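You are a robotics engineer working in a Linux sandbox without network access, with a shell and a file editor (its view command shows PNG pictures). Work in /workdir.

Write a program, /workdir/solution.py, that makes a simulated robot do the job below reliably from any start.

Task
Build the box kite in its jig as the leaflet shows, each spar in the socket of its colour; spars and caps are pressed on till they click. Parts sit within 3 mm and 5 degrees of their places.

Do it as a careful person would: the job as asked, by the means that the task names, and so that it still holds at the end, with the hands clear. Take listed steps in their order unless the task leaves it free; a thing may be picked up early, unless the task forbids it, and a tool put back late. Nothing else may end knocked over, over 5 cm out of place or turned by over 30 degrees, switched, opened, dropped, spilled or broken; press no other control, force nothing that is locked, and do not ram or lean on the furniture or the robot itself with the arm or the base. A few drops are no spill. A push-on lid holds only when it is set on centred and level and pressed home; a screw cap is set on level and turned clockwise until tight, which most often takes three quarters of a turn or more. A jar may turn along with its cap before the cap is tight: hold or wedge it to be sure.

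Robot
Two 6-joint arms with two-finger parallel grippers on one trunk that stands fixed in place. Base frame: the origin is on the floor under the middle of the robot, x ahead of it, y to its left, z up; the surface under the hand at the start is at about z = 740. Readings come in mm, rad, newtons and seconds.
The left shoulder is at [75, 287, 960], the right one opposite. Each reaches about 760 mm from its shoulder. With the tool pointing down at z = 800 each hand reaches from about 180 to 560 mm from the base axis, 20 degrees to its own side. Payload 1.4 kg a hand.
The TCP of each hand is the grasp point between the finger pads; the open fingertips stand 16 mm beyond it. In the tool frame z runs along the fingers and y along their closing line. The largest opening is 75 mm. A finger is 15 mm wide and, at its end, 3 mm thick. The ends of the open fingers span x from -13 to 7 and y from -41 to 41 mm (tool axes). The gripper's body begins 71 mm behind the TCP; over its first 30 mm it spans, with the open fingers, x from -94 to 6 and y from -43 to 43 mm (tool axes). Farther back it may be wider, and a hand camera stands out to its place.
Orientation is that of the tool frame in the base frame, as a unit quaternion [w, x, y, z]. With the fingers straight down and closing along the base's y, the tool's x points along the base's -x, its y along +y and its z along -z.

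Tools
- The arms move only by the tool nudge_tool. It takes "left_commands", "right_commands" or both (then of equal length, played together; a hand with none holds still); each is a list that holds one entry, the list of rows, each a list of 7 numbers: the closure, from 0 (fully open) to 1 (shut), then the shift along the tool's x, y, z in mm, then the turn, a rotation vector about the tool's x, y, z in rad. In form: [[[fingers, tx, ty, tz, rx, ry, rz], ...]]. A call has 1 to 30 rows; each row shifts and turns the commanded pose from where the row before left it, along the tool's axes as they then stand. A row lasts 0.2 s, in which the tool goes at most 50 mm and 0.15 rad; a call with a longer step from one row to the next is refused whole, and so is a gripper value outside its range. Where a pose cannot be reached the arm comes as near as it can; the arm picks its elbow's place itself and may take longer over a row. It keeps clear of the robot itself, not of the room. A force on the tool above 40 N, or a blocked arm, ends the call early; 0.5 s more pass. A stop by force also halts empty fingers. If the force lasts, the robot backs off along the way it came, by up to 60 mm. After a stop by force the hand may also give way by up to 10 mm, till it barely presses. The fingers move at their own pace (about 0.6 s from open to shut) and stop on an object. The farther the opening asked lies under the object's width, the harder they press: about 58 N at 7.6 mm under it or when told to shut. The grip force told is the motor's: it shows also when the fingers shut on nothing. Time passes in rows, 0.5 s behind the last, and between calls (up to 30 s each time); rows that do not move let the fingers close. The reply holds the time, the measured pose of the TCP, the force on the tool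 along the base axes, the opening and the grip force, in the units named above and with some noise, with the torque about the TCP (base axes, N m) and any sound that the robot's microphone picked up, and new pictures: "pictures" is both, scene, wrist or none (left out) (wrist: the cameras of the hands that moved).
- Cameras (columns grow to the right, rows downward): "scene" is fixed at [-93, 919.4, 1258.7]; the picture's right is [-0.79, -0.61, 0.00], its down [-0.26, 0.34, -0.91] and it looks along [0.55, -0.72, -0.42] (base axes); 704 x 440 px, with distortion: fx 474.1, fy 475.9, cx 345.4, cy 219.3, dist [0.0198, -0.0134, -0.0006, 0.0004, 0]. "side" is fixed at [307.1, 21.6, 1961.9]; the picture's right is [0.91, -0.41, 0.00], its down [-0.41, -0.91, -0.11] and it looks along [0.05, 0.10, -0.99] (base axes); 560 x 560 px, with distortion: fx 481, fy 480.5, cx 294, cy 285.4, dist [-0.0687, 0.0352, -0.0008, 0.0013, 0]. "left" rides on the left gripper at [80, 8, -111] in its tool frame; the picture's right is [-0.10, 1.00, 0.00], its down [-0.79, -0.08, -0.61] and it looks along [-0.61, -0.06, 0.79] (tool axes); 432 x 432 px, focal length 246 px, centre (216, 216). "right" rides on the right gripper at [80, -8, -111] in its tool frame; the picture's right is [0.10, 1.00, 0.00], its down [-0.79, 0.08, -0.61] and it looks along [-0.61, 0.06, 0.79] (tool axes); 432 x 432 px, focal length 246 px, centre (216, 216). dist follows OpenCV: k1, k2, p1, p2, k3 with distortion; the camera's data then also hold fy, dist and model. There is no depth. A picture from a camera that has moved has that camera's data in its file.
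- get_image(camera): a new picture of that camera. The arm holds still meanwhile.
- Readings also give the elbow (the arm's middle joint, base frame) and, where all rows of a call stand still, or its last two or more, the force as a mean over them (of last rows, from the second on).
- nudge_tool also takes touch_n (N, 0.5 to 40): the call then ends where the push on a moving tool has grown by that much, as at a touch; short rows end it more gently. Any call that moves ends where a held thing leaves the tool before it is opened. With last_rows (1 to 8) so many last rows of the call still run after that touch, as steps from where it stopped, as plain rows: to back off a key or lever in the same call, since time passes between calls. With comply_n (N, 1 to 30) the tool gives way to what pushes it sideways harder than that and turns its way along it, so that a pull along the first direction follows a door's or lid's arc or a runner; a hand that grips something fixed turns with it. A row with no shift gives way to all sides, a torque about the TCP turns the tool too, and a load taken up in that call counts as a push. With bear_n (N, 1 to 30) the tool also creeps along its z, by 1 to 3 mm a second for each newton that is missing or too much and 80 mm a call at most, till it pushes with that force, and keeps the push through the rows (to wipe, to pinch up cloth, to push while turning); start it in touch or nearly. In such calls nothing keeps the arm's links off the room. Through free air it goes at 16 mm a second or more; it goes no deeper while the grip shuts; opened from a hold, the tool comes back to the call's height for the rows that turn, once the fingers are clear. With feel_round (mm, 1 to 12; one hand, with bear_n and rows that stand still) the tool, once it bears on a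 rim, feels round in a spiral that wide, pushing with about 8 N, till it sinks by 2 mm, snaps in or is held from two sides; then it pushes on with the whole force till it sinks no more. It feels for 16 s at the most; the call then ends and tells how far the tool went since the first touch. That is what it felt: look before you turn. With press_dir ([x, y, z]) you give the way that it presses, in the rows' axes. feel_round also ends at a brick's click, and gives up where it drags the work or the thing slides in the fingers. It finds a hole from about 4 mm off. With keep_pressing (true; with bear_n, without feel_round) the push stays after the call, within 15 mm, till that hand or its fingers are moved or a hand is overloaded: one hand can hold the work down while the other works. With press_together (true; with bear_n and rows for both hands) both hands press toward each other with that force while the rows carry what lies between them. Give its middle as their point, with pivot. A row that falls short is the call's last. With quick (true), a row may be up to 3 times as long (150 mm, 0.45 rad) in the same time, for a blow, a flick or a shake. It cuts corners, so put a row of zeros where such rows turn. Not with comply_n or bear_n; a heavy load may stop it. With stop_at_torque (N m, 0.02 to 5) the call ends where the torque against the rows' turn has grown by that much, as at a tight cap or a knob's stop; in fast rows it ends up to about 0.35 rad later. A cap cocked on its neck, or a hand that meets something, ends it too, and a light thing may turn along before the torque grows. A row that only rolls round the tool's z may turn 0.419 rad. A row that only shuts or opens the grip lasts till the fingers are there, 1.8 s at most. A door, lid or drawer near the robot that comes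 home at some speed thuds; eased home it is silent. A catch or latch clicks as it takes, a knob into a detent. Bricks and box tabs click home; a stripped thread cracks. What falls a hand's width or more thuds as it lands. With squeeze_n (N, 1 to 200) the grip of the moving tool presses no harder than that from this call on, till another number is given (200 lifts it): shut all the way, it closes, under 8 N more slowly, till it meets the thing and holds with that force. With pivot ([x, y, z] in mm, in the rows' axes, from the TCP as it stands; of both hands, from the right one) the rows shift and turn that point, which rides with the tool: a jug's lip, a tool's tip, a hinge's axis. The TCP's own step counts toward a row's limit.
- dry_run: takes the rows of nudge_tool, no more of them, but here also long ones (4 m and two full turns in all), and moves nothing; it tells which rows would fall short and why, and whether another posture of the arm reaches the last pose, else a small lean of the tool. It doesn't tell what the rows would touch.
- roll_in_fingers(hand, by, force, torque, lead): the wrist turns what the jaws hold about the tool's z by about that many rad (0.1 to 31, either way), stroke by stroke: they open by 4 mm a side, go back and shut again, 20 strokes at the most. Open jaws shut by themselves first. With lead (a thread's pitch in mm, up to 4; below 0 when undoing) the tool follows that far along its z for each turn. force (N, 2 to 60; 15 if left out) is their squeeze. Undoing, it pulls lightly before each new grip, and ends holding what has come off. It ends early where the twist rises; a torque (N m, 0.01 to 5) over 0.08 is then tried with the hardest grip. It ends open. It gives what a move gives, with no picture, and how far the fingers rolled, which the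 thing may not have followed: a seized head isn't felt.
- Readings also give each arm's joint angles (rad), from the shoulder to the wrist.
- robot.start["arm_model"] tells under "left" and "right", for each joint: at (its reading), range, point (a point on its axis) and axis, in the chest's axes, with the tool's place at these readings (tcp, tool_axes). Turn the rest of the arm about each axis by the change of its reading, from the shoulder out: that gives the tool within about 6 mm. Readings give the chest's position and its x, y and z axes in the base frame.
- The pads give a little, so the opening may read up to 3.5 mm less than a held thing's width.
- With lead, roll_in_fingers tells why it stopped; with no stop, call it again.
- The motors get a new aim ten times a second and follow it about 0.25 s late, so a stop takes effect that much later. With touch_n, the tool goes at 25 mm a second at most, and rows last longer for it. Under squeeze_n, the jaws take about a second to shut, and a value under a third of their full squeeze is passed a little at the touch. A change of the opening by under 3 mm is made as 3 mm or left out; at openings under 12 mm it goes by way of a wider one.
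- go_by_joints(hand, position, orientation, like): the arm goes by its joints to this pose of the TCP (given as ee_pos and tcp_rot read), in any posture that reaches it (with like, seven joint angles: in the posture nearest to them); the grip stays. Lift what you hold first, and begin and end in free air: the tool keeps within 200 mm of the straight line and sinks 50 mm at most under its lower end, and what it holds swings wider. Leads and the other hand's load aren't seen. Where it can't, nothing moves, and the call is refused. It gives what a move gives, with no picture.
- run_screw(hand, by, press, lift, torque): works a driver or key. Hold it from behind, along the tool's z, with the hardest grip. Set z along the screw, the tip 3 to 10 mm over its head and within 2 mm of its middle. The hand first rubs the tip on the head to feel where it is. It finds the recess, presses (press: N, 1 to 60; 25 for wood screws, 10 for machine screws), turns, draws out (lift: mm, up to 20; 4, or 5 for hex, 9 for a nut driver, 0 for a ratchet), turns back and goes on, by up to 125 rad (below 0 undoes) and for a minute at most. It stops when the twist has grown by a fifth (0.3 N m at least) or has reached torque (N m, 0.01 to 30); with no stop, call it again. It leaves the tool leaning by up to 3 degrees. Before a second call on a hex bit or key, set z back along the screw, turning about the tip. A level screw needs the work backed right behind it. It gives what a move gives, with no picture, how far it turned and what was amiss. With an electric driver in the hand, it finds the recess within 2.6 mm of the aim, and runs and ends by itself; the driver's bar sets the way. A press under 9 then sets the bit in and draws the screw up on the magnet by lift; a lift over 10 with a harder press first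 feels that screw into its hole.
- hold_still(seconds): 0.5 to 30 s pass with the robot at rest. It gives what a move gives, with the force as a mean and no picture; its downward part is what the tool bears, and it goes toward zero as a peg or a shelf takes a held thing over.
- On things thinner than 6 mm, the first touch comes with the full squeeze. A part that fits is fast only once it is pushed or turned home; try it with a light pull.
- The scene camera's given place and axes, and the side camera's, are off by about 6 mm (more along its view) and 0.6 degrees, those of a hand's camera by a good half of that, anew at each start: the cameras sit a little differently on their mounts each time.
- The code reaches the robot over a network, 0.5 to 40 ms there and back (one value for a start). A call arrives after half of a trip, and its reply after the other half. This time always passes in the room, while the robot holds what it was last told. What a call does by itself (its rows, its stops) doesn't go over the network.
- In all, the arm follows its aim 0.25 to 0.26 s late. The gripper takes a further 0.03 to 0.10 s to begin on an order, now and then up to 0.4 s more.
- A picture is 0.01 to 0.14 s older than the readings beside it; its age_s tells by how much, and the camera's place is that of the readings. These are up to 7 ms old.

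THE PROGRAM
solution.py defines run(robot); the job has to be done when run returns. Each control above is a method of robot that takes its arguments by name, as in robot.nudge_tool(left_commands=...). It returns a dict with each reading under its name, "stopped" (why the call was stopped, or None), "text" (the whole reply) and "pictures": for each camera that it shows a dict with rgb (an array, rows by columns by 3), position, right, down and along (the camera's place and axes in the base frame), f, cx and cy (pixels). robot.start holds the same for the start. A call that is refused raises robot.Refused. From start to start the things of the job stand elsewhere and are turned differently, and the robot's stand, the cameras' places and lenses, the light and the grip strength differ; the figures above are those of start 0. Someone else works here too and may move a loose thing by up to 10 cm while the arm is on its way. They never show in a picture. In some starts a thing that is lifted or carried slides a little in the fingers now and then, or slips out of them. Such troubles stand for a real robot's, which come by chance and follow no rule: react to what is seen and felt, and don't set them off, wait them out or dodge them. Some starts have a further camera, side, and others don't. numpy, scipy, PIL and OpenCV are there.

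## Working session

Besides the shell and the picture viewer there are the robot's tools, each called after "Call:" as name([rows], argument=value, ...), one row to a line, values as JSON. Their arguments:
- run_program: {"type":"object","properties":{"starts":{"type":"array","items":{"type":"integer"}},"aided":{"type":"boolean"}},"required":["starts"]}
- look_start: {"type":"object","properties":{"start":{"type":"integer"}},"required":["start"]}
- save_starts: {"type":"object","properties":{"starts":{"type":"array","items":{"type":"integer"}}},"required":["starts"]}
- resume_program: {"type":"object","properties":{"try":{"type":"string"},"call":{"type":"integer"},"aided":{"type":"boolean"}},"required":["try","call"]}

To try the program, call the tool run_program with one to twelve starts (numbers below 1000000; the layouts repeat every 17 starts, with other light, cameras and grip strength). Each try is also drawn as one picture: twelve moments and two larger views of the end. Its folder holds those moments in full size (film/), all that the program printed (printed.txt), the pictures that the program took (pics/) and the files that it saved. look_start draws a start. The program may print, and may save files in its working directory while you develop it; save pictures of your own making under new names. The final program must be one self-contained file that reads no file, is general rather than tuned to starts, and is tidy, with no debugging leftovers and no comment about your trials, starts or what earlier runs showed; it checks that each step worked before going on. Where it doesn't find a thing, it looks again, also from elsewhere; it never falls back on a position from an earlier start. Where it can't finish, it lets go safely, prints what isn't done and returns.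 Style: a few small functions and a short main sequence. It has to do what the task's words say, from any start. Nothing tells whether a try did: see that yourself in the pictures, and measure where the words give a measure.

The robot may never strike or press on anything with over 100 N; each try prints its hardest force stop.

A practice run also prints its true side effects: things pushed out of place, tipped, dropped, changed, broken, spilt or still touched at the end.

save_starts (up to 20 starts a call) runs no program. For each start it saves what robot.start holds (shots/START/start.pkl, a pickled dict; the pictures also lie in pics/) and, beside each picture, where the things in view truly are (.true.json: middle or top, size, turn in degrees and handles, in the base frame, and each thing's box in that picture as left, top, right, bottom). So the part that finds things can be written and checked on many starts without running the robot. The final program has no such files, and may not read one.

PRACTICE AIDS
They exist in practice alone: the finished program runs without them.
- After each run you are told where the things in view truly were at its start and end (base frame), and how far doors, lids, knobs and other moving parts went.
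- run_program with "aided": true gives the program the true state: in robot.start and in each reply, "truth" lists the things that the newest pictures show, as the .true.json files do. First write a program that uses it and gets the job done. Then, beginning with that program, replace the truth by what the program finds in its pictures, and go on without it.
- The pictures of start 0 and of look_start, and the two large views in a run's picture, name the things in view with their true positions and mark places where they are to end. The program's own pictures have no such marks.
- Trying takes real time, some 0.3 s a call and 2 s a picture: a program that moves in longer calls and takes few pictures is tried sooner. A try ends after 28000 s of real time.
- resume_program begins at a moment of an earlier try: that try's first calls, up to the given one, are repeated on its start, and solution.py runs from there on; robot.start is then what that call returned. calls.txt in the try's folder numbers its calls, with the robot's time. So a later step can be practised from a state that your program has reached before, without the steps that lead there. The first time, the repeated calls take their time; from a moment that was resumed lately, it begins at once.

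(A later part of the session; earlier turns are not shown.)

```bash
cd /workdir; cat src/60_bench.py src/75_planning.py
```

```text
# ---------------------------------------------------------------- moving about the bench

JOINT_REACH = np.array([500, 500, 400, 320, 320, 320.0])       # mm of travel that a rad counts for
RAISED = np.array([0, -0.25, 1.55, 1.3, 0, 0])                  # joint angles with the hand drawn up
BENT = 0.8                                                     # with a straighter elbow the readings are less true
BERTH = Thing('berth', [rod(170, 0, 60)])                       # where someone may have moved a loose cell to
MARGIN = 18.0                                                  # kept from everything while travelling
BATCH = 400                                                    # poses that are checked at a time


def batches(rows):
    return np.array_split(rows, len(rows) // BATCH + 1)


def travel_length(a, b):
    return norm((a - b) * JOINT_REACH, axis=-1)


class Bench:
    """The two arms and all that is known of the things round them."""

    def __init__(self, robot):
        self.robot, self.random = robot, np.random.default_rng(1)
        self.arms = [Arm(robot, side) for side in SIDES]
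        self.jig = Thing('jig', jig_solids())
        self.parts = ([Part('spar', colour) for colour in CORNERS] + [Part('cell', 'red'), Part('cell', 'yellow')]
                      + [Part(kind) for kind in ['cross'] + 4 * ['tube'] + 4 * ['cap']])
        self.furniture = {}

    def other(self, arm):
        return self.arms[arm is self.arms[0]]

    def missing(self):
        return [part for part in self.parts if part.pose is None]

    def loose(self, name=''):
        """The parts so named that are known to lie about."""
        return [part for part in self.parts if name in part.name and part.pose is not None and part.seat is None]

    def scene(self, without=()):
        """Everything whose pose is known."""
        for arm in self.arms:
            if arm.load:
                arm.load.pose = arm.tool @ arm.grip
        return [thing for thing in [TABLE, SHELF, self.jig, *self.parts, *self.furniture.values()]
                if thing.pose is not None and thing not in without]

    def clearance(self, arm, joints, gap, things):
        """How far the arm stays from itself and from each thing, for rows of joint angles."""
        if len(joints) > BATCH:
            return np.hstack([self.clearance(arm, batch, gap, things) for batch in batches(joints)])
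        middles, radii = arm.balls(joints, gap)
        links = link_poses(arm.base, joints)
        shoulder, elbow = place(links[1])[:, None], place(links[2])[:, None]
        off_axis = ((place(links[4]) - place(links[0])) * links[0][:, :3, 0]).sum(1)
        hand = middles[:, radii < 25] - shoulder
        along = np.clip((hand * unit(elbow - shoulder)).sum(-1, keepdims=True), -60, UPPER_ARM)
        off_arm = (norm(hand - along * unit(elbow - shoulder), axis=-1) - radii[radii < 25]).min(1)
        gaps = [np.minimum(off_arm - 45, off_axis - 70)]
        for thing in things:
            far = np.broadcast_to(radii + 35, middles.shape[:2]).ravel()
            gaps.append((thing.distance(middles.reshape(-1, 3), far).reshape(middles.shape[:2]) - radii).min(1))
        return np.minimum(gaps, 35)

    def part_clearance(self, part, poses, things):
        """For poses of a part, how far it stays from the things."""
        if len(poses) > BATCH:
            return np.hstack([self.part_clearance(part, batch, things) for batch in batches(poses)])
        points = apply(poses, part.skin)
        return np.min([thing.distance(points.reshape(-1, 3), 35).reshape(points.shape[:2]).min(1) for thing in things], 0)

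    def route(self, arm, start, goal, things, margin, patience):
        """Joint angles to go through in straight lines, found by growing paths from both ends."""
        def room(joints):
            gaps = self.clearance(arm, joints, max(arm.gap, arm.opening), things).min(0)
            if arm.load:
                poses = link_poses(arm.base, joints)[-1] @ arm.grip
                gaps = np.minimum(gaps, self.part_clearance(arm.load, poses, things + [SHOULDERS]))
            return gaps

        def advance(a, b):
            path = np.linspace(a, b, int(travel_length(a, b) / 12) + 2)
            needed = np.minimum(ends[0] + 0.1 * travel_length(path, start), ends[1] + 0.1 * travel_length(path, goal))
            tight = room(path) < np.minimum(needed, margin)
            return path[tight.argmax() * 2 // 3] if tight.any() else b

        ends, trees = room(np.array([start, goal])) - 3, ([[start]], [[goal]])
        for attempt in range(patience):
            near, far = trees[attempt % 2], trees[1 - attempt % 2]
            path = near[self.random.integers(len(near))]
            if attempt:
                lure = path[-1] + self.random.random() * (RAISED - path[-1]) * (0, 1, 1, 1, 0.5, 0.5)
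                lure += self.random.normal(0, 0.5 * self.random.random(), 6)
                path = path + [advance(path[-1], np.clip(lure, JOINT_LOW + 0.1, JOINT_HIGH - 0.1))]
                if travel_length(path[-1], path[-2]) < 15:
                    continue
                near.append(path)
            rest = min(far, key=lambda other: travel_length(other[-1], path[-1]) * self.random.uniform(1, 2))
            if advance(path[-1], rest[-1]) is rest[-1]:
                stops, short = (rest + path[::-1] if attempt % 2 else path + rest[::-1]), [start]
                while len(stops) > 1:
                    skip = max(k for k in range(1, len(stops)) if k == 1 or advance(stops[0], stops[k]) is stops[k])
                    stops = stops[skip:]
                    short.append(stops[0])
                return short
        raise NoWay('the %s arm finds no free way' % arm.side)

    def travel(self, arm, goal, patience=400):
        """Takes an arm to these joint angles, round everything; more widely if the robot balks at the way."""
        other = self.other(arm)
        things = self.scene([arm.load]) + other.body(other.joints, other.gap)
        for margin in (MARGIN, MARGIN + 8, MARGIN + 15):
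            stops = self.route(arm, arm.joints, goal, things, margin, patience)
            with contextlib.suppress(NoWay):
                for a, b in zip(stops, stops[1:]):
                    arm.glide(eased(a, b, int(travel_length(a, b) / 30) + 3))
                return
        raise NoWay('the %s arm cannot go there' % arm.side)

    def park(self, arm):
        goal = RAISED + (0.9 * SIDES[arm.side], 0, 0, 0, 0, 0)
        if travel_length(arm.joints, goal) > 30:
            self.travel(arm, goal)

    def look(self, arm, joints=None):
        """A picture from a hand, after going to these joint angles."""
        if joints is not None:
            self.travel(arm, joints)
        arm.send([arm.command], pictures='wrist')
        self.other(arm).note(arm.reply)
        return View(arm, arm.reply['pictures'][arm.side], self.arms)

    def viewpoints(self, arm, target, distances, roll=0.5, through=()):
        """Random joint angles, clear of everything, from which the hand's camera sees a point; and its places."""
        def spread(low, high):
            return self.random.uniform(low, high, 4000)

        bearing = np.arctan2(*(target - place(arm.base))[1::-1])
        spots = place(arm.mount) + spread(*distances)[:, None] * unit(np.c_[spread(-0.45, -0.2), spread(-0.3, 0.3),
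                                                                            spread(1, 1)])
        tools = (shift(*target) @ turn('z', bearing + spread(-1.6, 1.6)) @ turn('y', np.pi - spread(-0.5, 1.4))
                 @ turn('z', spread(-roll, roll)) @ shift(*-spots.T))
        (joints, room), eyes, other = arm.reach(tools), place(tools @ arm.mount), self.other(arm)
        good, robot = (room > 0.05) & (joints[:, 2] > BENT), other.body(other.joints, other.gap)
        for thing in self.scene(through) + robot:
            good[good] = ~thing.hides(target, eyes[good], 0.5)
        if good.any():
            berths = [BERTH.at(cell.pose) for cell in self.loose('cell') if cell.pose[2, 3] < SOCKET_Z]
            good[good] = self.clearance(arm, joints[good], OPEN, self.scene([arm.load]) + robot + berths).min(0) > 25
        return joints[good], eyes[good]

    def observe(self, arm, point, count, distances, through=(), others=()):
        """Pictures of a point, from directions that differ from each other and from those of other eyes."""
        joints, eyes = self.viewpoints(arm, point, distances, 0.9, through)
        merit, views = np.minimum(eyes[:, 2] - TABLE_Z - 180, 0) / 150 - norm(eyes - point, axis=1) / 400, []
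        for _ in range(min(count + 15, len(joints))):
            sines = [norm(np.cross(unit(eyes - point), unit(eye - point)), axis=1)
                     for eye in [*others, *(place(view.camera) for view in views)]]
            worth = merit - travel_length(joints, arm.joints) / 2500 + (np.min(sines, 0) if sines else 0)
            goal = joints[worth.argmax()]
            try:
                self.travel(arm, goal, patience=25)
                views.append(self.look(arm))
            except NoWay:
                merit -= travel_length(joints, goal) < 350
            if len(views) == count:
                break
        return views
# ---------------------------------------------------------------- choosing how to hold a part

SPAR_TOP = HEIGHTS['spar'] - SOCKET_DEPTH
OPENINGS = {'spar': 30.0, 'cell': 24.0, 'tube': 34.0, 'cross': 30.0, 'cap': 38.0}
WIDTHS = {'spar': 7.4, 'cell': 1.2, 'tube': 13.6, 'cross': 10.0, 'cap': 15.1}
LIFTS = {'spar': 64.0, 'cell': 30.0, 'tube': 42.0, 'cross': 30.0, 'cap': 25.0}
HOVER, THREADED, STAND_OFF = 35.0, 20.0, 45.0
EASY, HARD = 2.0, 4.5                                          # costs of picking up a cap
TIGHT = 100.0                                                  # the cost of a move that may be finished but not planned
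# the point on the part (x, y, z), the hand's heading and lean there, how far that point lies beyond the TCP
GRIPS = {
    'spar': (0, 0, (246, 220, 190, 150), 0, np.radians(range(20, 121, 10)), (4, 10)),
    'cell': (65, (-25, 0, 25), 60, (-np.pi / 2, np.pi / 2), np.radians(range(-20, 61, 10)), 4),
    'tube': (0, 0, 50, 0, np.radians(range(0, 121, 10)), 8),
    'cross': ((30, 45), 0, 8, (0, np.pi), np.radians(range(-20, 46, 5)), 9),
    'cap': (0, 0, 11, 0, np.radians(range(0, 131, 10)), 9),
    'rake': (65, (-45, -35, -20, 0, 20, 35, 45), 66, (-np.pi / 2, np.pi / 2), np.radians(range(30, 81, 10)), 6)}
Plan = collections.namedtuple('Plan', 'cost arm part hold seat')


def grips(part, use=None):
    """The tool's poses, in the part's frame, with which the part can be put on or put to another use."""
    x, y, z, heading, lean, depth = grid(*GRIPS[use or part.kind])
    holds = (turn('z', np.pi / 4 * (part.kind == 'cross')) @ shift(x, y, z) @ turn('z', heading)
             @ turn('y', np.pi - lean) @ shift(z=-depth))
    balls, body = finger_balls(WIDTHS[part.kind]), part.at(np.eye(4))
    return holds[[(body.distance(apply(hold, balls[:, :3]), 10) - balls[:, 3]).min() > -2 for hold in holds]]


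def symmetries(part):
    """The turns that leave a part as it is."""
    return turn('z', QUARTERS if part.kind in FRAMES else np.radians(range(0, 360, 10)))


def run_in(part, seat):
    """How far a part goes from its first touch to its seat."""
    return SOCKET_DEPTH if part.kind == 'spar' else SPAR_TOP - seat[2, 3]


def awkwardness(bench, arm, stages, gap, things):
    """How near each of many moves comes to joint limits and things; infinite if it can't be made.

    The stages are arrays of tool poses, one for each stage of the moves.
    """
    joints, room = arm.reach(np.array(stages))
    costs = (np.clip(1 - room / 0.25, 0, 1)**2 + 3 * np.maximum(BENT - joints[..., 2], 0)).max(0)
    costs += np.select([room.min(0) < -0.01, room.min(0) < 0.03], [np.inf, TIGHT])
    for stage in joints:
        left = np.isfinite(costs)
        if left.any():
            gaps = bench.clearance(arm, stage[left], gap, things)
            costs[left] += ((np.clip(1 - gaps / 15, 0, 1)**2).sum(0)
                            + np.select([gaps.min(0) < -3, gaps.min(0) < -0.5], [np.inf, TIGHT]))
    return costs


def pick_costs(bench, arm, part, tools, things):
    """The cost of coming to each of the tool poses with open fingers and of lifting the part from there."""
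    stages = [tools, tools @ shift(z=-STAND_OFF / 2), tools @ shift(z=-STAND_OFF)]
    others = [thing for thing in things if thing is not part]
    failures = sum(np.exp(-norm((tools - failed) * (2, 2, 2, 0.03), axis=(-2, -1))**2) for failed in part.failed_picks)
    return (awkwardness(bench, arm, stages, OPENINGS[part.kind], things) + failures
            + awkwardness(bench, arm, [shift(z=LIFTS[part.kind]) @ tools], OPENINGS[part.kind], others))


def place_costs(bench, arm, part, seat, holds):
    """For each symmetry and hold, the cost of putting a part on, and how far over its seat it is let go."""
    tools = bench.jig.pose @ seat @ symmetries(part)[:, None] @ holds
    gap, things, way = OPENINGS[part.kind], bench.scene([part]), run_in(part, seat)
    entering = awkwardness(bench, arm, [shift(z=way + HOVER) @ tools, shift(z=way) @ tools], gap, things)
    entering += np.arccos(-tools[..., 2, 2].clip(-1, 1)) * (part.kind in ('spar', 'cap'))
    best, slides = np.full(entering.shape, np.inf), np.zeros(entering.shape)
    for slide in [*np.arange(way - THREADED, 10, -15), 0]:
        going, costs = np.isfinite(entering), entering + slide / 30
        lowered = shift(z=slide) @ tools[going]
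        costs[going] += awkwardness(bench, arm, [lowered, lowered @ shift(z=-STAND_OFF)], gap, things)
        entering[np.isinf(costs)] = np.inf
        best, slides = np.minimum(best, costs), np.where(costs < best, slide, slides)
    return best, slides


def free_seats(bench, part, height):
    """The places at this height over the sockets where a part may still go."""
    spots = ([CORNERS[part.colour]] if part.kind == 'spar' else CORNERS.values() if part.kind in ('tube', 'cap')
             else [(0, 0)])
    taken = [tuple(place(each.seat)) for each in bench.parts if each.seat is not None]
    return [shift(x, y, height) for x, y in spots if (x, y, height) not in taken]


def cheapest(plans):
    return min((plan for plan in plans if plan.cost < TIGHT / 2), key=lambda plan: plan.cost, default=None)


def cost_of(plan):
    return plan.cost if plan else TIGHT


def best_plan(bench, parts, height):
    """The least awkward way to take one of the parts straight to a seat, or None."""
    plans = []
    for arm, part in itertools.product(bench.arms, parts):
        holds = symmetries(part)[:, None] @ grips(part)
        picks = pick_costs(bench, arm, part, part.pose @ holds, bench.scene())
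        usable = np.flatnonzero(picks.min(0) < TIGHT)
        holds, picks = holds[picks.argmin(0)[usable], usable], picks.min(0)[usable]
        for seat in free_seats(bench, part, height) if len(usable) else []:
            costs = picks + place_costs(bench, arm, part, seat, holds)[0].min(0)
            costs -= norm(place(bench.jig.pose @ seat)[:2]) / 100             # far seats first
            plans.append(Plan(costs.min(), arm, part, holds[costs.argmin()], seat))
    return cheapest(plans)


def pinches(part):
    """The tool's poses, in the part's frame, with which the part can be picked up at all."""
    if part.kind in FRAMES:
        return np.concatenate(symmetries(part)[:, None] @ grips(part))
    if part.kind == 'cap':
        heading, lean, roll = np.radians(grid(range(0, 360, 5), range(-40, 61, 4), (-24, -12, 0, 12, 24)))
        return (inv(part.pose) @ shift(*part.middle) @ turn('z', heading) @ turn('y', np.pi - lean) @ turn('z', roll)
                @ shift(z=-10))
    spin, lean = np.radians(grid(range(0, 360, 10), range(0, 360, 10)))
    return shift(z=part.height / 2) @ turn('z', spin) @ turn('y', lean) @ shift(z=-10)


def any_pick(bench, parts, things):
    """The least awkward way to pick up one of the parts, if only to lay it elsewhere, or None."""
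    plans = []
    for arm, part in itertools.product(bench.arms, parts):
        holds = pinches(part)
        costs = pick_costs(bench, arm, part, part.pose @ holds, things)
        skew, slant = holds[:, 2, 1]**2, (part.pose @ holds)[:, 2, :2]**2
        costs += skew * (6.5 - 6 * skew) + slant @ (1, 8)
        plans.append(Plan(costs.min(), arm, part, holds[costs.argmin()], None))
    return cheapest(plans)


def release_pose(part, grip):
    """The pose, over the origin, in which a held part is best let go so as to lie on the table."""
    tilts = turn('y', np.radians([0] if part.kind in FRAMES else range(50, 131, 10)))
    poses = np.concatenate(tilts[:, None] @ symmetries(part)) @ shift(z=-part.height / 2)
    hand = np.vstack([finger_balls(OPENINGS[part.kind]), (0, 0, 0, 6) + np.vstack([PALM_BALLS, limb(*LIMBS[-1][1:])[1]])])
    tools = poses @ inv(grip)
    heights = -np.minimum(apply(poses, part.corners)[..., 2].min(1), (apply(tools, hand[:, :3])[..., 2] - hand[:, 3]).min(1))
    best = (heights / 10 + tools[:, 2, 2] - 0.5 * poses[:, 2, 2]).argmin()
    return shift(z=TABLE_Z + 0.5 + heights[best]) @ poses[best]


def better_place(bench, arm, things):
    """A pose on the table from which the held part can be taken from above and stood up; else where it came from."""
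    part, (x, y, yaw) = arm.load, bench.random.uniform((230, -450, 0), (620, 560, 2 * np.pi), (20000, 3)).T
    spots, rest = shift(x, y) @ turn('z', yaw), release_pose(part, arm.grip)
    inland = bench.furniture['tabletop'].inland(apply(spots @ rest, list(itertools.product(*zip(part.low, part.high)))))
    spots = spots[inland.min(1) > (15 if part.kind in FRAMES else 40)]
    costs = pick_costs(bench, arm, part, spots @ rest @ inv(arm.grip), things)
    spots, costs = spots[costs < TIGHT][:800], costs[costs < TIGHT][:800]
    room = bench.part_clearance(part, spots @ rest, [thing for thing in things if thing is not TABLE])
    if not (room > 15).any():
        return part.taken_from
    tools = spots @ shift(z=TABLE_Z + 20) @ turn('y', np.pi - 0.8 * min(rest[2, 2], 0))
    again = [pick_costs(bench, each, part, tools @ turn('z', roll), things) + 3 * abs(roll) + (each.side == 'left')
             for each in bench.arms for roll in (0, -1.2, 1.2)]
    costs += np.minimum(np.min(again, 0), 10) + np.interp(room, (15, 16, 40), (TIGHT, 3, 0))
    print('  better', len(spots), costs.min().round(2), np.min(again, 0)[costs.argmin()].round(2), st(spots[costs.argmin()]), st(rest))  # dev
    return spots[costs.argmin()] @ rest


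def rake_strokes(bench, cell, part):
    """Random free strokes of a cell set over a part: five poses of each, where the part ends, and the room left."""
    def spread():
        return bench.random.uniform(-1, 1, 250000)

    inside, drags = np.c_[spread(), spread()] * (50 - part.height / 2), np.c_[400 * spread(), 200 * spread()**3]
    drags[::2] = drags[::2, ::-1]
    starts = shift(*part.middle[:2], TABLE_Z) @ turn('z', np.pi * spread()) @ shift(*-inside.T)
    ends = place(starts @ shift(*np.clip(inside, drags - 55, drags + 55).T, part.high[0]))
    room = 25.0 * np.any([norm((ends - place(arm.base))[:, :2], axis=1) < 680 for arm in bench.arms], 0)
    ground = np.stack(grid(MAP_X, MAP_Y, TABLE_Z + 3), -1)
    free = np.min([thing.distance(ground, 35) for thing in bench.scene([cell, part, TABLE])], 0).reshape(len(MAP_X), -1)
    rim = np.concatenate(apply(symmetries(cell), [(70, 70, 0)] + [(66, y, 0) for y in range(-44, 45, 22)]))
    for share in np.linspace(1, 0, 15):
        starts, ends, drags, room = (values[room > 7] for values in (starts, ends, drags, room))
        room = np.minimum(room, read_map(free, apply(starts @ shift(*(share * drags).T), rim)).min(1))
    starts, ends, drags, room = (values[room > 7][:3000] for values in (starts, ends, drags, room))
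    return np.array([starts @ shift(*(share * drags).T) for share in np.linspace(0, 1, 5)]), ends, room


def rake_plan(bench, part, things, at_most):
    """How a loose cell can draw a part to where picking it up among the things costs at most so much; or None.

    The plan's seat is the cell's first and last pose on the table.
    """
    plans = []
    for cell in bench.loose('cell'):
        strokes, ends, room = rake_strokes(bench, cell, part)
        beyond = [shift(*ends.T) @ turn('z', np.arctan2(*(ends - place(arm.base)).T[1::-1])) @ shift(10) for arm in bench.arms]
        worth = np.min([pick_costs(bench, arm, part, spots @ turn('y', np.pi - lean) @ shift(z=-10), things)
                        for arm, spots in zip(bench.arms, beyond) for lean in (0.2, 0.45, 0.6, 0.7, 0.8)], 0)
        worth[worth > at_most] = np.inf
        worth += np.interp(cell.distance(ends, 60), (15, 16, 60), (TIGHT, 3, 0)) - room / 6
        best = np.argsort(worth)[:min((worth < TIGHT / 2).sum(), 400)]
        poses = np.array([shift(z=HOVER) @ strokes[0, best], *strokes[:, best], shift(z=HOVER) @ strokes[-1, best]])
        holds = symmetries(cell)[:, None] @ grips(cell, 'rake')
        print('  rake', cell.name, len(ends), len(best))  # dev
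        for arm in bench.arms if len(best) else []:
            picks = pick_costs(bench, arm, cell, cell.pose @ holds, bench.scene())
            for k in np.flatnonzero(picks.min(0) < TIGHT):
                costs = worth[best] + awkwardness(bench, arm, poses @ holds[0, k], 0, bench.scene([cell, part]))
                side = picks[:, k].argmin()
                stroke = poses[[1, -2], costs.argmin()] @ inv(symmetries(cell)[side])
                plans.append(Plan(costs.min() + picks[side, k], arm, cell, holds[side, k], stroke))
    return cheapest(plans)
```

```bash
cd /workdir; cat src/10_poses.py src/50_arm.py src/30_shapes.py dev/tail.py
```

```text
"""Builds the box kite in its jig.

The arms first learn their own errors by looking at the jig.  Every part is then
found in the hand cameras' pictures, fetched, lined up under the eye of the other
hand, put on and checked.  Lengths are in mm and angles in rad.
"""
import collections
import contextlib
import copy
import itertools

import cv2
import numpy as np
from numpy.linalg import inv, norm
from scipy import ndimage
from scipy.optimize import least_squares
from scipy.spatial import ConvexHull
from scipy.spatial.transform import Rotation


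class Trouble(Exception):
    """A step did not work out."""


class NoWay(Trouble):
    """An arm cannot get to where it should."""


class Stopped(Trouble):
    """An arm met with a force or was blocked."""


# ---------------------------------------------------------------- poses

def shift(x=0.0, y=0.0, z=0.0):
    """Poses (4 x 4) that shift; arrays give stacks of poses."""
    steps = np.stack(np.broadcast_arrays(x, y, z), -1)
    poses = np.tile(np.eye(4), steps.shape[:-1] + (1, 1))
    poses[..., :3, 3] = steps
    return poses


def turn(axis, angle):
    """Poses that turn about the axis 'x', 'y' or 'z'."""
    i, j = {'x': (1, 2), 'y': (2, 0), 'z': (0, 1)}[axis]
    poses = np.tile(np.eye(4), np.shape(angle) + (1, 1))
    poses[..., i, i] = poses[..., j, j] = np.cos(angle)
    poses[..., j, i], poses[..., i, j] = np.sin(angle), -np.sin(angle)
    return poses


def from_step(step):
    """The pose for a shift and a rotation vector."""
    pose = shift(*step[:3])
    pose[:3, :3] = Rotation.from_rotvec(step[3:]).as_matrix()
    return pose


def as_step(pose):
    """The shift and rotation vector of a pose."""
    return np.concatenate([pose[..., :3, 3], Rotation.from_matrix(pose[..., :3, :3]).as_rotvec()], -1)


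def apply(pose, points):
    """Points (n x 3) carried along by a pose or by each of a stack of poses."""
    return np.atleast_2d(points) @ pose[..., :3, :3].swapaxes(-1, -2) + pose[..., None, :3, 3]


def place(pose):
    return pose[..., :3, 3]


def unit(vectors):
    return vectors / np.maximum(norm(vectors, axis=-1, keepdims=True), 1e-9)


def eased(a, b, count):
    """Steps from a to b that start and end gently."""
    return a + np.multiply.outer((1 - np.cos(np.linspace(0, np.pi, count + 1)[1:])) / 2, b - a)


def grid(*ranges):
    """Every combination of the ranges' values, as one flat array for each range."""
    return [values.ravel() for values in np.meshgrid(*ranges, indexing='ij')]


# ---------------------------------------------------------------- arm geometry

SIDES = {'left': 1, 'right': -1}
UPPER_ARM, FOREARM, WRIST, HAND = 264.0, (-60.0, 0.0, 245.0), 73.9, (44.1, 0.0, 166.4)
JOINT_AXES = np.array([[0, 0, 1], [0, 1, 0], [0, 1, 0], [0, 1, 0], [-1, 0, 0], [0, 0, -1.0]])
JOINT_LOW = np.array([-2.0, -1.53, 0.34, -1.53, -1.53, -2.05])
JOINT_HIGH = np.array([2.0, 2.05, 2.65, 1.53, 1.53, 2.05])
LINK_MASSES = {1: (1.47, (0, 0, 130)), 2: (0.98, (-54, 0, 122)), 3: (0.47, (-15, 0, 55)),
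               4: (0.4, (0, 0, 35)), 5: (0.5, (10, 0, 80))}


def link_poses(base, joints):
    """The poses of an arm's six links and of its tool."""
    q = np.moveaxis(joints, -1, 0)
    steps = [base @ turn('z', q[0]), shift(20) @ turn('y', q[1]), shift(z=UPPER_ARM) @ turn('y', q[2]),
             shift(*FOREARM) @ turn('y', q[3]), shift(z=WRIST) @ turn('x', -q[4]), turn('z', -q[5]),
             shift(*HAND)]
    return list(itertools.accumulate(steps, np.matmul))


def joints_for(base, tool):
    """The joint angles for tool poses, elbow up; a pose too far away leaves the elbow straight."""
    wrist = inv(base) @ tool @ inv(shift(*HAND))
    x, y, z = np.moveaxis(place(wrist), -1, 0)
    heading = np.arctan2(y, x)
    rest = turn('z', -heading) @ wrist
    pitch = np.arctan2(rest[..., 0, 2], rest[..., 2, 2]) % (2 * np.pi)
    out, up = np.hypot(x, y) - 20 - WRIST * np.sin(pitch), z - WRIST * np.cos(pitch)
    fore = norm(FOREARM)
    bend = np.arccos(np.clip((out**2 + up**2 - UPPER_ARM**2 - fore**2) / (2 * UPPER_ARM * fore), -1, 1))
    shoulder = np.arctan2(out, up) - np.arctan2(fore * np.sin(bend), UPPER_ARM + fore * np.cos(bend))
    elbow = bend - np.arctan2(FOREARM[0], FOREARM[2])
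    return np.stack([heading, shoulder, elbow, pitch - shoulder - elbow,
                     np.arcsin(np.clip(rest[..., 1, 2], -1, 1)),
                     -np.arctan2(rest[..., 1, 0], rest[..., 1, 1])], -1)


def joint_torques(links, point, force):
    """What a force (N) at a point puts on each joint, in N m."""
    levers = [np.cross(link[..., :3, :3] @ axis, point - place(link)) for link, axis in zip(links, JOINT_AXES)]
    return (np.stack(levers, -2) * np.asarray(force)[..., None, :]).sum(-1) / 1000


def weight_torques(joints):
    """What the arm's own weight puts on each joint."""
    links = link_poses(np.eye(4), joints)
    return sum(joint_torques(links, apply(links[k], middle)[..., 0, :], (0, 0, -9.81 * mass)) * (np.arange(6) <= k)
               for k, (mass, middle) in LINK_MASSES.items())
# ---------------------------------------------------------------- an arm

CAMERA_MOUNTS = {'left': (80.3, 7.37, -111.8, -0.4967, -0.5475, 1.6015),
                 'right': (80.8, -7.6, -110.7, -0.534, -0.484, 1.4153)}
OPEN = 75.0
EMPTY = 0.5                                                    # shut fingers that stand closer hold nothing
STIFFNESS = np.array([80, 80, 80, 10, 10, 10.0])               # N m a rad
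FRICTION = np.array([5, 13, 11, 9, 8, 8]) / 1000               # how far a joint trails its command
PLAY = np.array([2.8, 2, 2, 1.7, 2.8, 1.5]) / 1000             # how far a link is free on either side of its motor
TAKE_UP = np.array([0.4, 0.2, 0.2, 0.2, 0.2, 0.2])             # N m that take up that play
SAG = np.array([0.7, 0.95, 0.6, 3, 3, 3]) / 1000               # rad a N m


class Arm:
    """An arm with what is known of its errors.  `joints` are the links' true angles, `reading` the motors'."""

    def __init__(self, robot, side):
        self.robot, self.side = robot, side
        self.given_base = self.base = shift(60, 300 * SIDES[side], 960)
        self.mount = from_step(CAMERA_MOUNTS[side])
        self.offsets, self.sag, self.friction, self.cast = np.zeros(6), SAG, FRICTION, np.ones(3)
        self.reading, self.play = np.zeros(6), np.zeros(6)
        self.opening, self.load, self.grip, self.clicked = OPEN, None, None, False
        limbs = [(link, *limb(*bar)) for link, *bar in LIMBS]
        self.limbs = [(link, Thing(side + ' arm', [solid])) for link, solid, _ in limbs]
        self.limb_balls = [(link, balls[2 * (link == 1):] * (1, 1, 1, 1.22)) for link, _, balls in limbs + [(6, 0, PALM_BALLS)]]
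        self.note(robot.start)

    def told_pose(self, reading):
        return link_poses(self.given_base, reading)[-1]

    def note(self, reply):
        """Takes in the readings of a reply."""
        tool = shift(*reply[self.side + '_ee_pos'])
        tool[:3, :3] = Rotation.from_quat(np.roll(reply[self.side + '_tcp_rot'], -1)).as_matrix()
        reading = joints_for(self.given_base, tool)
        self.play = np.clip(self.play + (reading - self.reading) / PLAY, -1, 1)
        self.reading, self.gap, self.reply = reading, reply[self.side + '_finger_gap'], reply

    def true_joints(self, reading, play):
        """The links' angles.  `play` tells, from -1 to 1, which way each motor has last turned."""
        torques = weight_torques(reading) - STIFFNESS * FRICTION * play
        return reading + self.offsets + self.sag * torques + PLAY * np.clip(torques / TAKE_UP, -1, 1)

    @property
    def joints(self):
        return self.true_joints(self.reading, self.play)

    @property
    def tool(self):
        return link_poses(self.base, self.joints)[-1]

    def reach(self, tools):
        """The joint angles for tool poses, and how far these stay inside the joints' ranges."""
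        joints = joints_for(self.base, tools)
        motors = joints - self.offsets
        return joints, np.minimum(motors - JOINT_LOW, JOINT_HIGH - motors).min(-1)

    def body(self, joints, gap, hand_only=False):
        """The arm as things that hide others and stand in the way."""
        links = link_poses(self.base, joints)
        hand = [FINGER.at(links[-1] @ np.diag([1, sign, 1, 1]) @ shift(y=gap / 2)) for sign in (1, -1)]
        return hand + [PALM.at(links[-1])] + [thing.at(links[link]) for link, thing in self.limbs if not hand_only]

    def balls(self, joints, gap):
        """The middles and radii of balls that fill the arm."""
        links, groups = link_poses(self.base, joints), [(6, finger_balls(gap))] + self.limb_balls
        return (np.concatenate([apply(links[link], balls[:, :3]) for link, balls in groups], -2),
                np.concatenate([balls[:, 3] for _, balls in groups]))

    def follow(self, path, forces=(0, 0, 0), **options):
        """Goes through rows of joint angles, leading each joint by its friction and pushing with the forces."""
        path = np.array(path)
        links = link_poses(self.base, path)
        drags = []
        for joints in path:
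            self.drag, self.aim = np.clip(self.drag + (joints - self.aim) / 0.001, -1, 1), joints
            drags.append(self.drag)
        motors = 2 * path - self.offsets - self.true_joints(path - self.offsets, np.array(drags))
        push = joint_torques(links, place(links[-1]), forces) * (1 / STIFFNESS + self.sag)
        commands = motors + push + self.trim + self.friction * drags
        self.send(self.told_pose(np.clip(commands, JOINT_LOW, JOINT_HIGH)), **options)

    def glide(self, path, gain=0.35):
        """Follows a path through free air, comes to rest, and learns from how far each joint fell short."""
        before = self.joints
        self.follow([*path, path[-1]])
        short = gain * np.clip(self.aim - self.joints, -0.01, 0.01) * (abs(self.aim - before) > 0.001)
        self.trim, self.friction = self.trim + 0.55 * short, self.friction + 0.45 * short * self.drag
        self.aim = self.joints

    def line(self, goal, step):
        """Joint angles that take the tool straight to a pose, in steps of about so many mm."""
        start = link_poses(self.base, self.aim)[-1]
        move = as_step(inv(start) @ goal)
        count = int((norm(move[:3]) + 150 * norm(move[3:])) / step) + 2
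        joints, room = self.reach(np.array([start @ from_step(part) for part in eased(0, move, count)]))
        if room.min() < -0.02:
            raise NoWay('the %s arm does not reach that far' % self.side)
        return joints

    def move(self, goal, step=8.0):
        self.glide(self.line(goal, step))

    def home_in(self, goal, way, points, within, at_most):
        """Comes to a pose along a direction, again and again, till these points of the tool arrive right in line.

        Tells how far they are out of line at the end.  It gives up where that is more than `at_most`.
        """
        for _ in range(6):
            self.move(shift(*np.multiply(way, -12)) @ goal, 3)
            self.glide(self.line(goal, 1.5), gain=0.5)
            off = norm(np.cross(apply(self.tool, points) - apply(goal, points), way), axis=1).max()
            print('%.1f' % off, end=' ')  # dev
            if not within < off < at_most:
                break
        return off

    def fingers(self, opening, **options):
        self.opening = opening
        self.send([self.command] * 3, **options)

    def rest(self):
        """Tells the arm to stay where it is, so that its command is known again."""
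        self.command = self.told_pose(self.reading)
        turned = np.roll(Rotation.from_matrix(self.command[:3, :3]).as_quat(), 1)
        self.note(self.robot.go_by_joints(hand=self.side, position=place(self.command).tolist(), orientation=turned.tolist(),
                                          like=self.reply[self.side + '_joint angles']))
        self.aim, self.drag, self.trim = self.joints, np.zeros(6), np.zeros(6)

    def send(self, tools, **options):
        """Sends commanded tool poses as rows."""
        rows = []
        for tool in tools:
            step = as_step(inv(self.command) @ tool)
            count = int(max(norm(step[:3]) / 48, norm(step[3:]) / 0.14)) + 1
            for between in [self.command @ from_step(step * (k + 1) / count) for k in range(count)]:
                rows.append([float(1 - self.opening / OPEN), *as_step(inv(self.command) @ between).tolist()])
                self.command = between
        for first in range(0, len(rows), 30):
            self.note(self.robot.nudge_tool(**{self.side + '_commands': [rows[first:first + 30]]}, **options))
            self.clicked |= 'snap' in self.reply['text'] or 'click' in self.reply['text']
            if self.reply['stopped'] or 'out of reach' in self.reply['text']:
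                trouble = Stopped if self.reply['stopped'] else NoWay
                self.rest()
                raise trouble('the %s arm was stopped' % self.side)
            if self.load and self.gap < EMPTY:
                raise Trouble('the %s is no longer in the hand' % self.load.name)
# ---------------------------------------------------------------- the kit and the hands
# A part's origin is the middle of the end that goes on first, with z up as in the finished kite.
# The jig's origin lies between the mouths of the four sockets.

TABLE_Z, SOCKET_Z, SOCKET_DEPTH = 740.0, 770.0, 17.5
CORNERS = {'red': (-65, 65), 'blue': (65, 65), 'green': (65, -65), 'yellow': (-65, -65)}
HEIGHTS = {'spar': 257.0, 'cell': 75.0, 'tube': 60.0, 'cross': 16.0, 'cap': 21.0}
FRAMES = ('cell', 'cross')                                     # the kinds that go over all four spars
QUARTERS = np.arange(4) * np.pi / 2


def cross_bars(top):
    """The bars of a cross.  It is their lit top faces that stand out in pictures."""
    return [bar for yaw in QUARTERS + np.pi / 4 for bar in (block((9, 85), (-5, 5), (top - 0.1, top), 'pale', yaw),
                                                           block((9, 85), (-4.8, 4.8), (top - 6, top - 0.2), None, yaw))]


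def jig_solids():
    return ([rod(8.33, -14.5, 0, colour, at) for colour, at in CORNERS.items()] + cross_bars(-4)
            + [rod(10.45, -12, -1.8, 'black'), block((-90.1, 90.1), (-90.1, 90.1), (-14.7, -14.6), 'board'),
               block((-89, 89), (-89, 89), (-30, -15))])


def spar_solids(colour):
    return [lathe([(3, 0), (4.1, 1.5), (4.1, 18)], colour), rod(3.7, 10, 79, colour), rod(3.6, 79, 209, 'pale'),
            rod(3.7, 209, 253, colour), lathe([(3.6, 253), (3.6, 255), (2.5, 257)], 'pale')]


def cell_solids(colour):
    return ([rod(6.8, 0.5, 75, colour, at) for at in CORNERS.values()]
            + [block((64.3, 65.5), (-59, 59), (4, 73), colour, yaw) for yaw in QUARTERS])


def tube_solids(_):
    return [rod(6.8, 0.5, 60, 'pale')]


def cross_solids(_):
    return ([rod(8, 0.5, 15.5, 'black', at) for at in CORNERS.values()] + [rod(10.5, 3, 15.5, 'black')]
            + cross_bars(11))


def cap_solids(_):
    return [lathe([(7.55, 0), (7.55, 14.7), (6.5, 18.2), (3.8, 20.3), (1, 21)], 'black')]


def rack_solids():
    return [block((-40, 40), (-100, 100), (0, 8), 'dark'), block((-12, 12), (-90, 90), (8, 56), 'dark')]


def board_solids():
    return [block((-83, 27), (-100, 100), (0, 8), 'dark')] + [rod(3.5, 8, 24, at=(0, y)) for y in (-66, -22, 22, 66)]


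def finger_piece(sections):
    """Part of a finger from sections: z, back x, front x, how far the back recedes, thickness at the front."""
    return Solid([corner for z, back, front, recess, thick in sections
                  for corner in ((back, recess, z), (back, recess + 1.2, z), (front, 0, z), (front, thick, z))], 'black')


def limb(a, b, radius):
    """A rounded bar, and a row of balls (middle, radius) that fills it."""
    ways = unit(np.array([way for way in itertools.product((-1, 0, 1), repeat=3) if any(way)]))
    count = int(np.ceil(norm(np.subtract(b, a)) / max(radius, 4))) + 1
    return Solid(np.vstack([a + radius * ways, b + radius * ways])), np.c_[np.linspace(a, b, count), [radius] * count]


FINGER_SECTIONS = [(15.3, -5, 4.3, 0.1, 2.3), (13.3, -8.6, 7, 0.1, 2.3), (-12.7, -29.8, 7, 0.7, 6.9),
                   (-26.5, -43, 7, 1.9, 12.7), (-54.4, -70, 7, 2, 24.2), (-68, -90, 7, 4, 24.5)]
FINGER = Thing('finger', [finger_piece(FINGER_SECTIONS[a:b]) for a, b in ((0, 3), (2, 4), (3, 6))])
FINGER_BALLS = np.vstack([limb(*bar)[1] for bar in (
    ((5, 1.5, 14), (5, 4, -12), 2), ((0, 1.5, 14), (-10, 3, -12), 2), ((-5, 1.5, 14), (-42, 1.5, -28), 2),
    ((-42, 3, -32), (-90, 4, -48), 4), ((2, 5, -14), (1, 19, -52), 6), ((-15, 5, -20), (-40, 10, -48), 6))])
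PALM = Thing('palm', [block((-94, 8), (-60, 60), (-82, -65)), block((-80, -8), (-48, 48), (-125, -82))])
# link, the ends of a bar in the link's frame, its radius
LIMBS = [(1, (0, 0, 0), (0, 0, 264), 45), (2, (0, 0, 0), (-60, 0, 60), 45), (2, (-60, 0, 60), (-60, 0, 245), 38),
         (3, (0, 0, 0), (0, 0, 74), 36), (3, (-30, 0, 74), (-62, 0, 74), 36), (5, (0, 0, 10), (0, 0, 75), 34),
         (6, (-20, 0, -120), (75, 0, -120), 12), (6, (84, -8, -117), (84, 8, -117), 16)]
PALM_BALLS = np.vstack([limb((x, -39, -68), (x, 39, -68), 15)[1] for x in np.linspace(-82, -5, 5)])
SHELF = Thing('shelf', [block((-120, 170), (-435, 435), (805, 870)), rod(50, 870, 1700, at=(-70, 0))], np.eye(4))
SHOULDERS = Thing('shoulders', [rod(70, 870, 1100, at=(60, y)) for y in (-300, 300)], np.eye(4))
TABLE = Thing('table', [block((210, 1000), (-1500, 1000), (700, TABLE_Z - 2))], np.eye(4))
KINDS = {'spar': spar_solids, 'cell': cell_solids, 'tube': tube_solids, 'cross': cross_solids, 'cap': cap_solids}


def finger_balls(gap):
    return np.vstack([(FINGER_BALLS + (0, gap / 2, 0, 0)) * (1, sign, 1, 1) for sign in (1, -1)])


class Part(Thing):
    """A loose part of the kite.  Its `seat` is its pose in the jig's frame, once it is built in."""

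    def __init__(self, kind, colour=None):
        super().__init__(colour + ' ' + kind if colour else kind, KINDS[kind](colour))
        self.kind, self.colour, self.height = kind, colour, HEIGHTS[kind]
        self.seat, self.clicked, self.taken_from, self.failed_picks = None, False, None, []
        self.last_seen, self.searches = None, 0
        points = np.concatenate([solid.edges[:, 0] for solid in self.solids])
        self.skin = points[np.unique((points / 8).round(), axis=0, return_index=True)[1]]

    @property
    def middle(self):
        return place(self.pose @ shift(z=self.height / 2))

    def lose(self):
        if self.pose is not None:
            self.last_seen, self.searches, self.pose, self.seat = self.middle, 0, None, None


# ======== DEV TAIL
import pickle, time, sys, traceback, os
np.set_printoptions(precision=2, suppress=True, linewidth=200)
DEV = dict(calls=[], fits=[], rgbs=[], marks={}, base=0)
class Spy:
    def __init__(s, robot): s._r = robot; s.start = robot.start; s.Refused = robot.Refused
    def __getattr__(s, name):
        def call(**kw):
            r = getattr(s._r, name)(**kw)
            DEV['calls'].append((name, kw, {k: v for k, v in r.items() if k not in ('pictures', 'text')}))
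            if 'truth' in r and r.get('pictures'): DEV['truth'] = r['truth']
            extra = [l for l in r['text'].split('\n') if not l.startswith(('t:', 'left_', 'right_', 'chest', 'left joints', 'right joints', 'stops so'))]
            if extra and name != 'get_image': print('  [%d]' % (DEV['base'] + len(DEV['calls'])), ' | '.join(extra)[:300])
            return r
        return call
def rec_view(v):
    if getattr(v, 'saved', None) is not v.rgb: v.saved = v.rgb; v.id = len(DEV['rgbs']); DEV['rgbs'].append(cv2.imencode('.jpg', v.rgb[..., ::-1], [cv2.IMWRITE_JPEG_QUALITY, 95, cv2.IMWRITE_JPEG_SAMPLING_FACTOR, cv2.IMWRITE_JPEG_SAMPLING_FACTOR_444])[1])
    return dict(id=v.id, side=v.arm.side, stances={a.side: s for a, s in v.stances.items()})
ARM_KEYS = 'base mount offsets sag friction cast trim play drag aim opening grip command reading gap mount_guess'.split()
def rec_bench(b):
    return dict(arms=[dict({k: getattr(a, k, None) for k in ARM_KEYS}, load=b.parts.index(a.load) if a.load else None) for a in b.arms], jig=b.jig.pose,
                parts=[{k: v for k, v in vars(p).items() if k not in ('solids', 'skin', 'low', 'high', 'height', 'corners', 'doubt')} for p in b.parts],
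                furniture={k: vars(t) if k == 'tabletop' else (t.name, [(s.corners, s.material) for s in t.solids], t.pose) for k, t in b.furniture.items()}, call=DEV['base'] + len(DEV['calls']))
def load_bench(b, d):
    for a, x in zip(b.arms, d['arms']):
        vars(a).update(x); a.load = None if x['load'] is None else b.parts[x['load']]
    b.jig.pose = d['jig']
    for p, x in zip(b.parts, d['parts']): vars(p).update(x)
    b.furniture = {}
    for k, x in d['furniture'].items():
        if k in ('clutter', 'tabletop'): t = b.furniture['tabletop'] = Tabletop.__new__(Tabletop); vars(t).update(x if k == 'tabletop' else dict(heights=x, depths=np.minimum((MAP_X - b.jig.pose[0, 3] + 208)[:, None], b.jig.pose[1, 3] + 490 - MAP_Y)))
        else: b.furniture[k] = Thing(x[0], [Solid(*s) for s in x[1]], x[2])
def mark(name, views=()):
    DEV['marks'][name] = dict(bench=rec_bench(DEV['bench']), views=[rec_view(v) for v in views])
    print('MARK', name, 'call', DEV['base'] + len(DEV['calls']), 'wall %.0f cpu %.0f' % (time.time() - DEV['t0'], time.process_time()))
_fit = fit
def fit(doubts, views, scene, reach=8.0, slack=0.7):
    who = sys._getframe(1).f_code.co_name; b = DEV['bench']
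    def ident(t): return b.parts.index(t) if t in b.parts else t.name
    rec = dict(who=who, bench=rec_bench(b), views=[rec_view(v) for v in views], reach=reach, slack=slack, scene=[ident(t) for t in scene], doubts=[(ident(t), t.pose, f, s) for t, f, s in doubts])
    _fit(doubts, views, scene, reach, slack)
    rec['out'] = [(t.pose, t.support, t.sighted) for t, _, _ in doubts]
    if not any(f.name == 'find' for f in traceback.extract_stack()): DEV['fits'].append(rec)
_init = Bench.__init__
def _binit(s, robot): _init(s, robot); DEV['bench'] = s
Bench.__init__ = _binit
def resume(robot, run, name):
    d = pickle.load(open('/workdir/runs/%s/marks.pkl' % run, 'rb'))[name]['bench']
    if 'arm_model' not in robot.start: robot.start['arm_model'] = {s: dict(at=robot.start[s + '_joint angles']) for s in SIDES}
    b = Bench(robot); load_bench(b, d); DEV['base'] = d['call']; return b
def st(T): return (as_step(T)*[1,1,1,57.3,57.3,57.3]).round(1)
def tr(word): print([(t['name'][:6],t['centre'],t.get('tilt')) for t in DEV.get('truth',[]) if word in t['name']])
def true_rel(b, part, entry):
    T = [t for t in DEV.get('truth', []) if all(w in t['name'] for w in part.name.split()) and 'foot' not in t['name']]
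    if T: t = min(T, key=lambda t: norm(part.middle - t['centre'])); return t['centre'], t['tilt'], t['yaw']
_run = run
def run(robot):
    DEV['t0'] = time.time(); DEV['truth0'] = robot.start.get('truth')
    out = sys.stdout; sys.stdout = open('log.txt', 'w', buffering=1)
    try: _run(Spy(robot))
    except Exception: traceback.print_exc(file=sys.stdout); print('EXC', traceback.format_exc()[-200:], file=out)
    finally:
        mark('end'); b = DEV.pop('bench'); pickle.dump(DEV['marks'], open('marks.pkl', 'wb')); pickle.dump(DEV, open('dev.pkl', 'wb'))
        sys.stdout.close(); sys.stdout = out
        print(''.join(l for l in open('log.txt') if l.startswith(('trouble', 'giving')) or 'heard to' in l or 'left the tool' in l)[-600:], 'unseated', [p.name for p in b.parts if p.seat is None])
```

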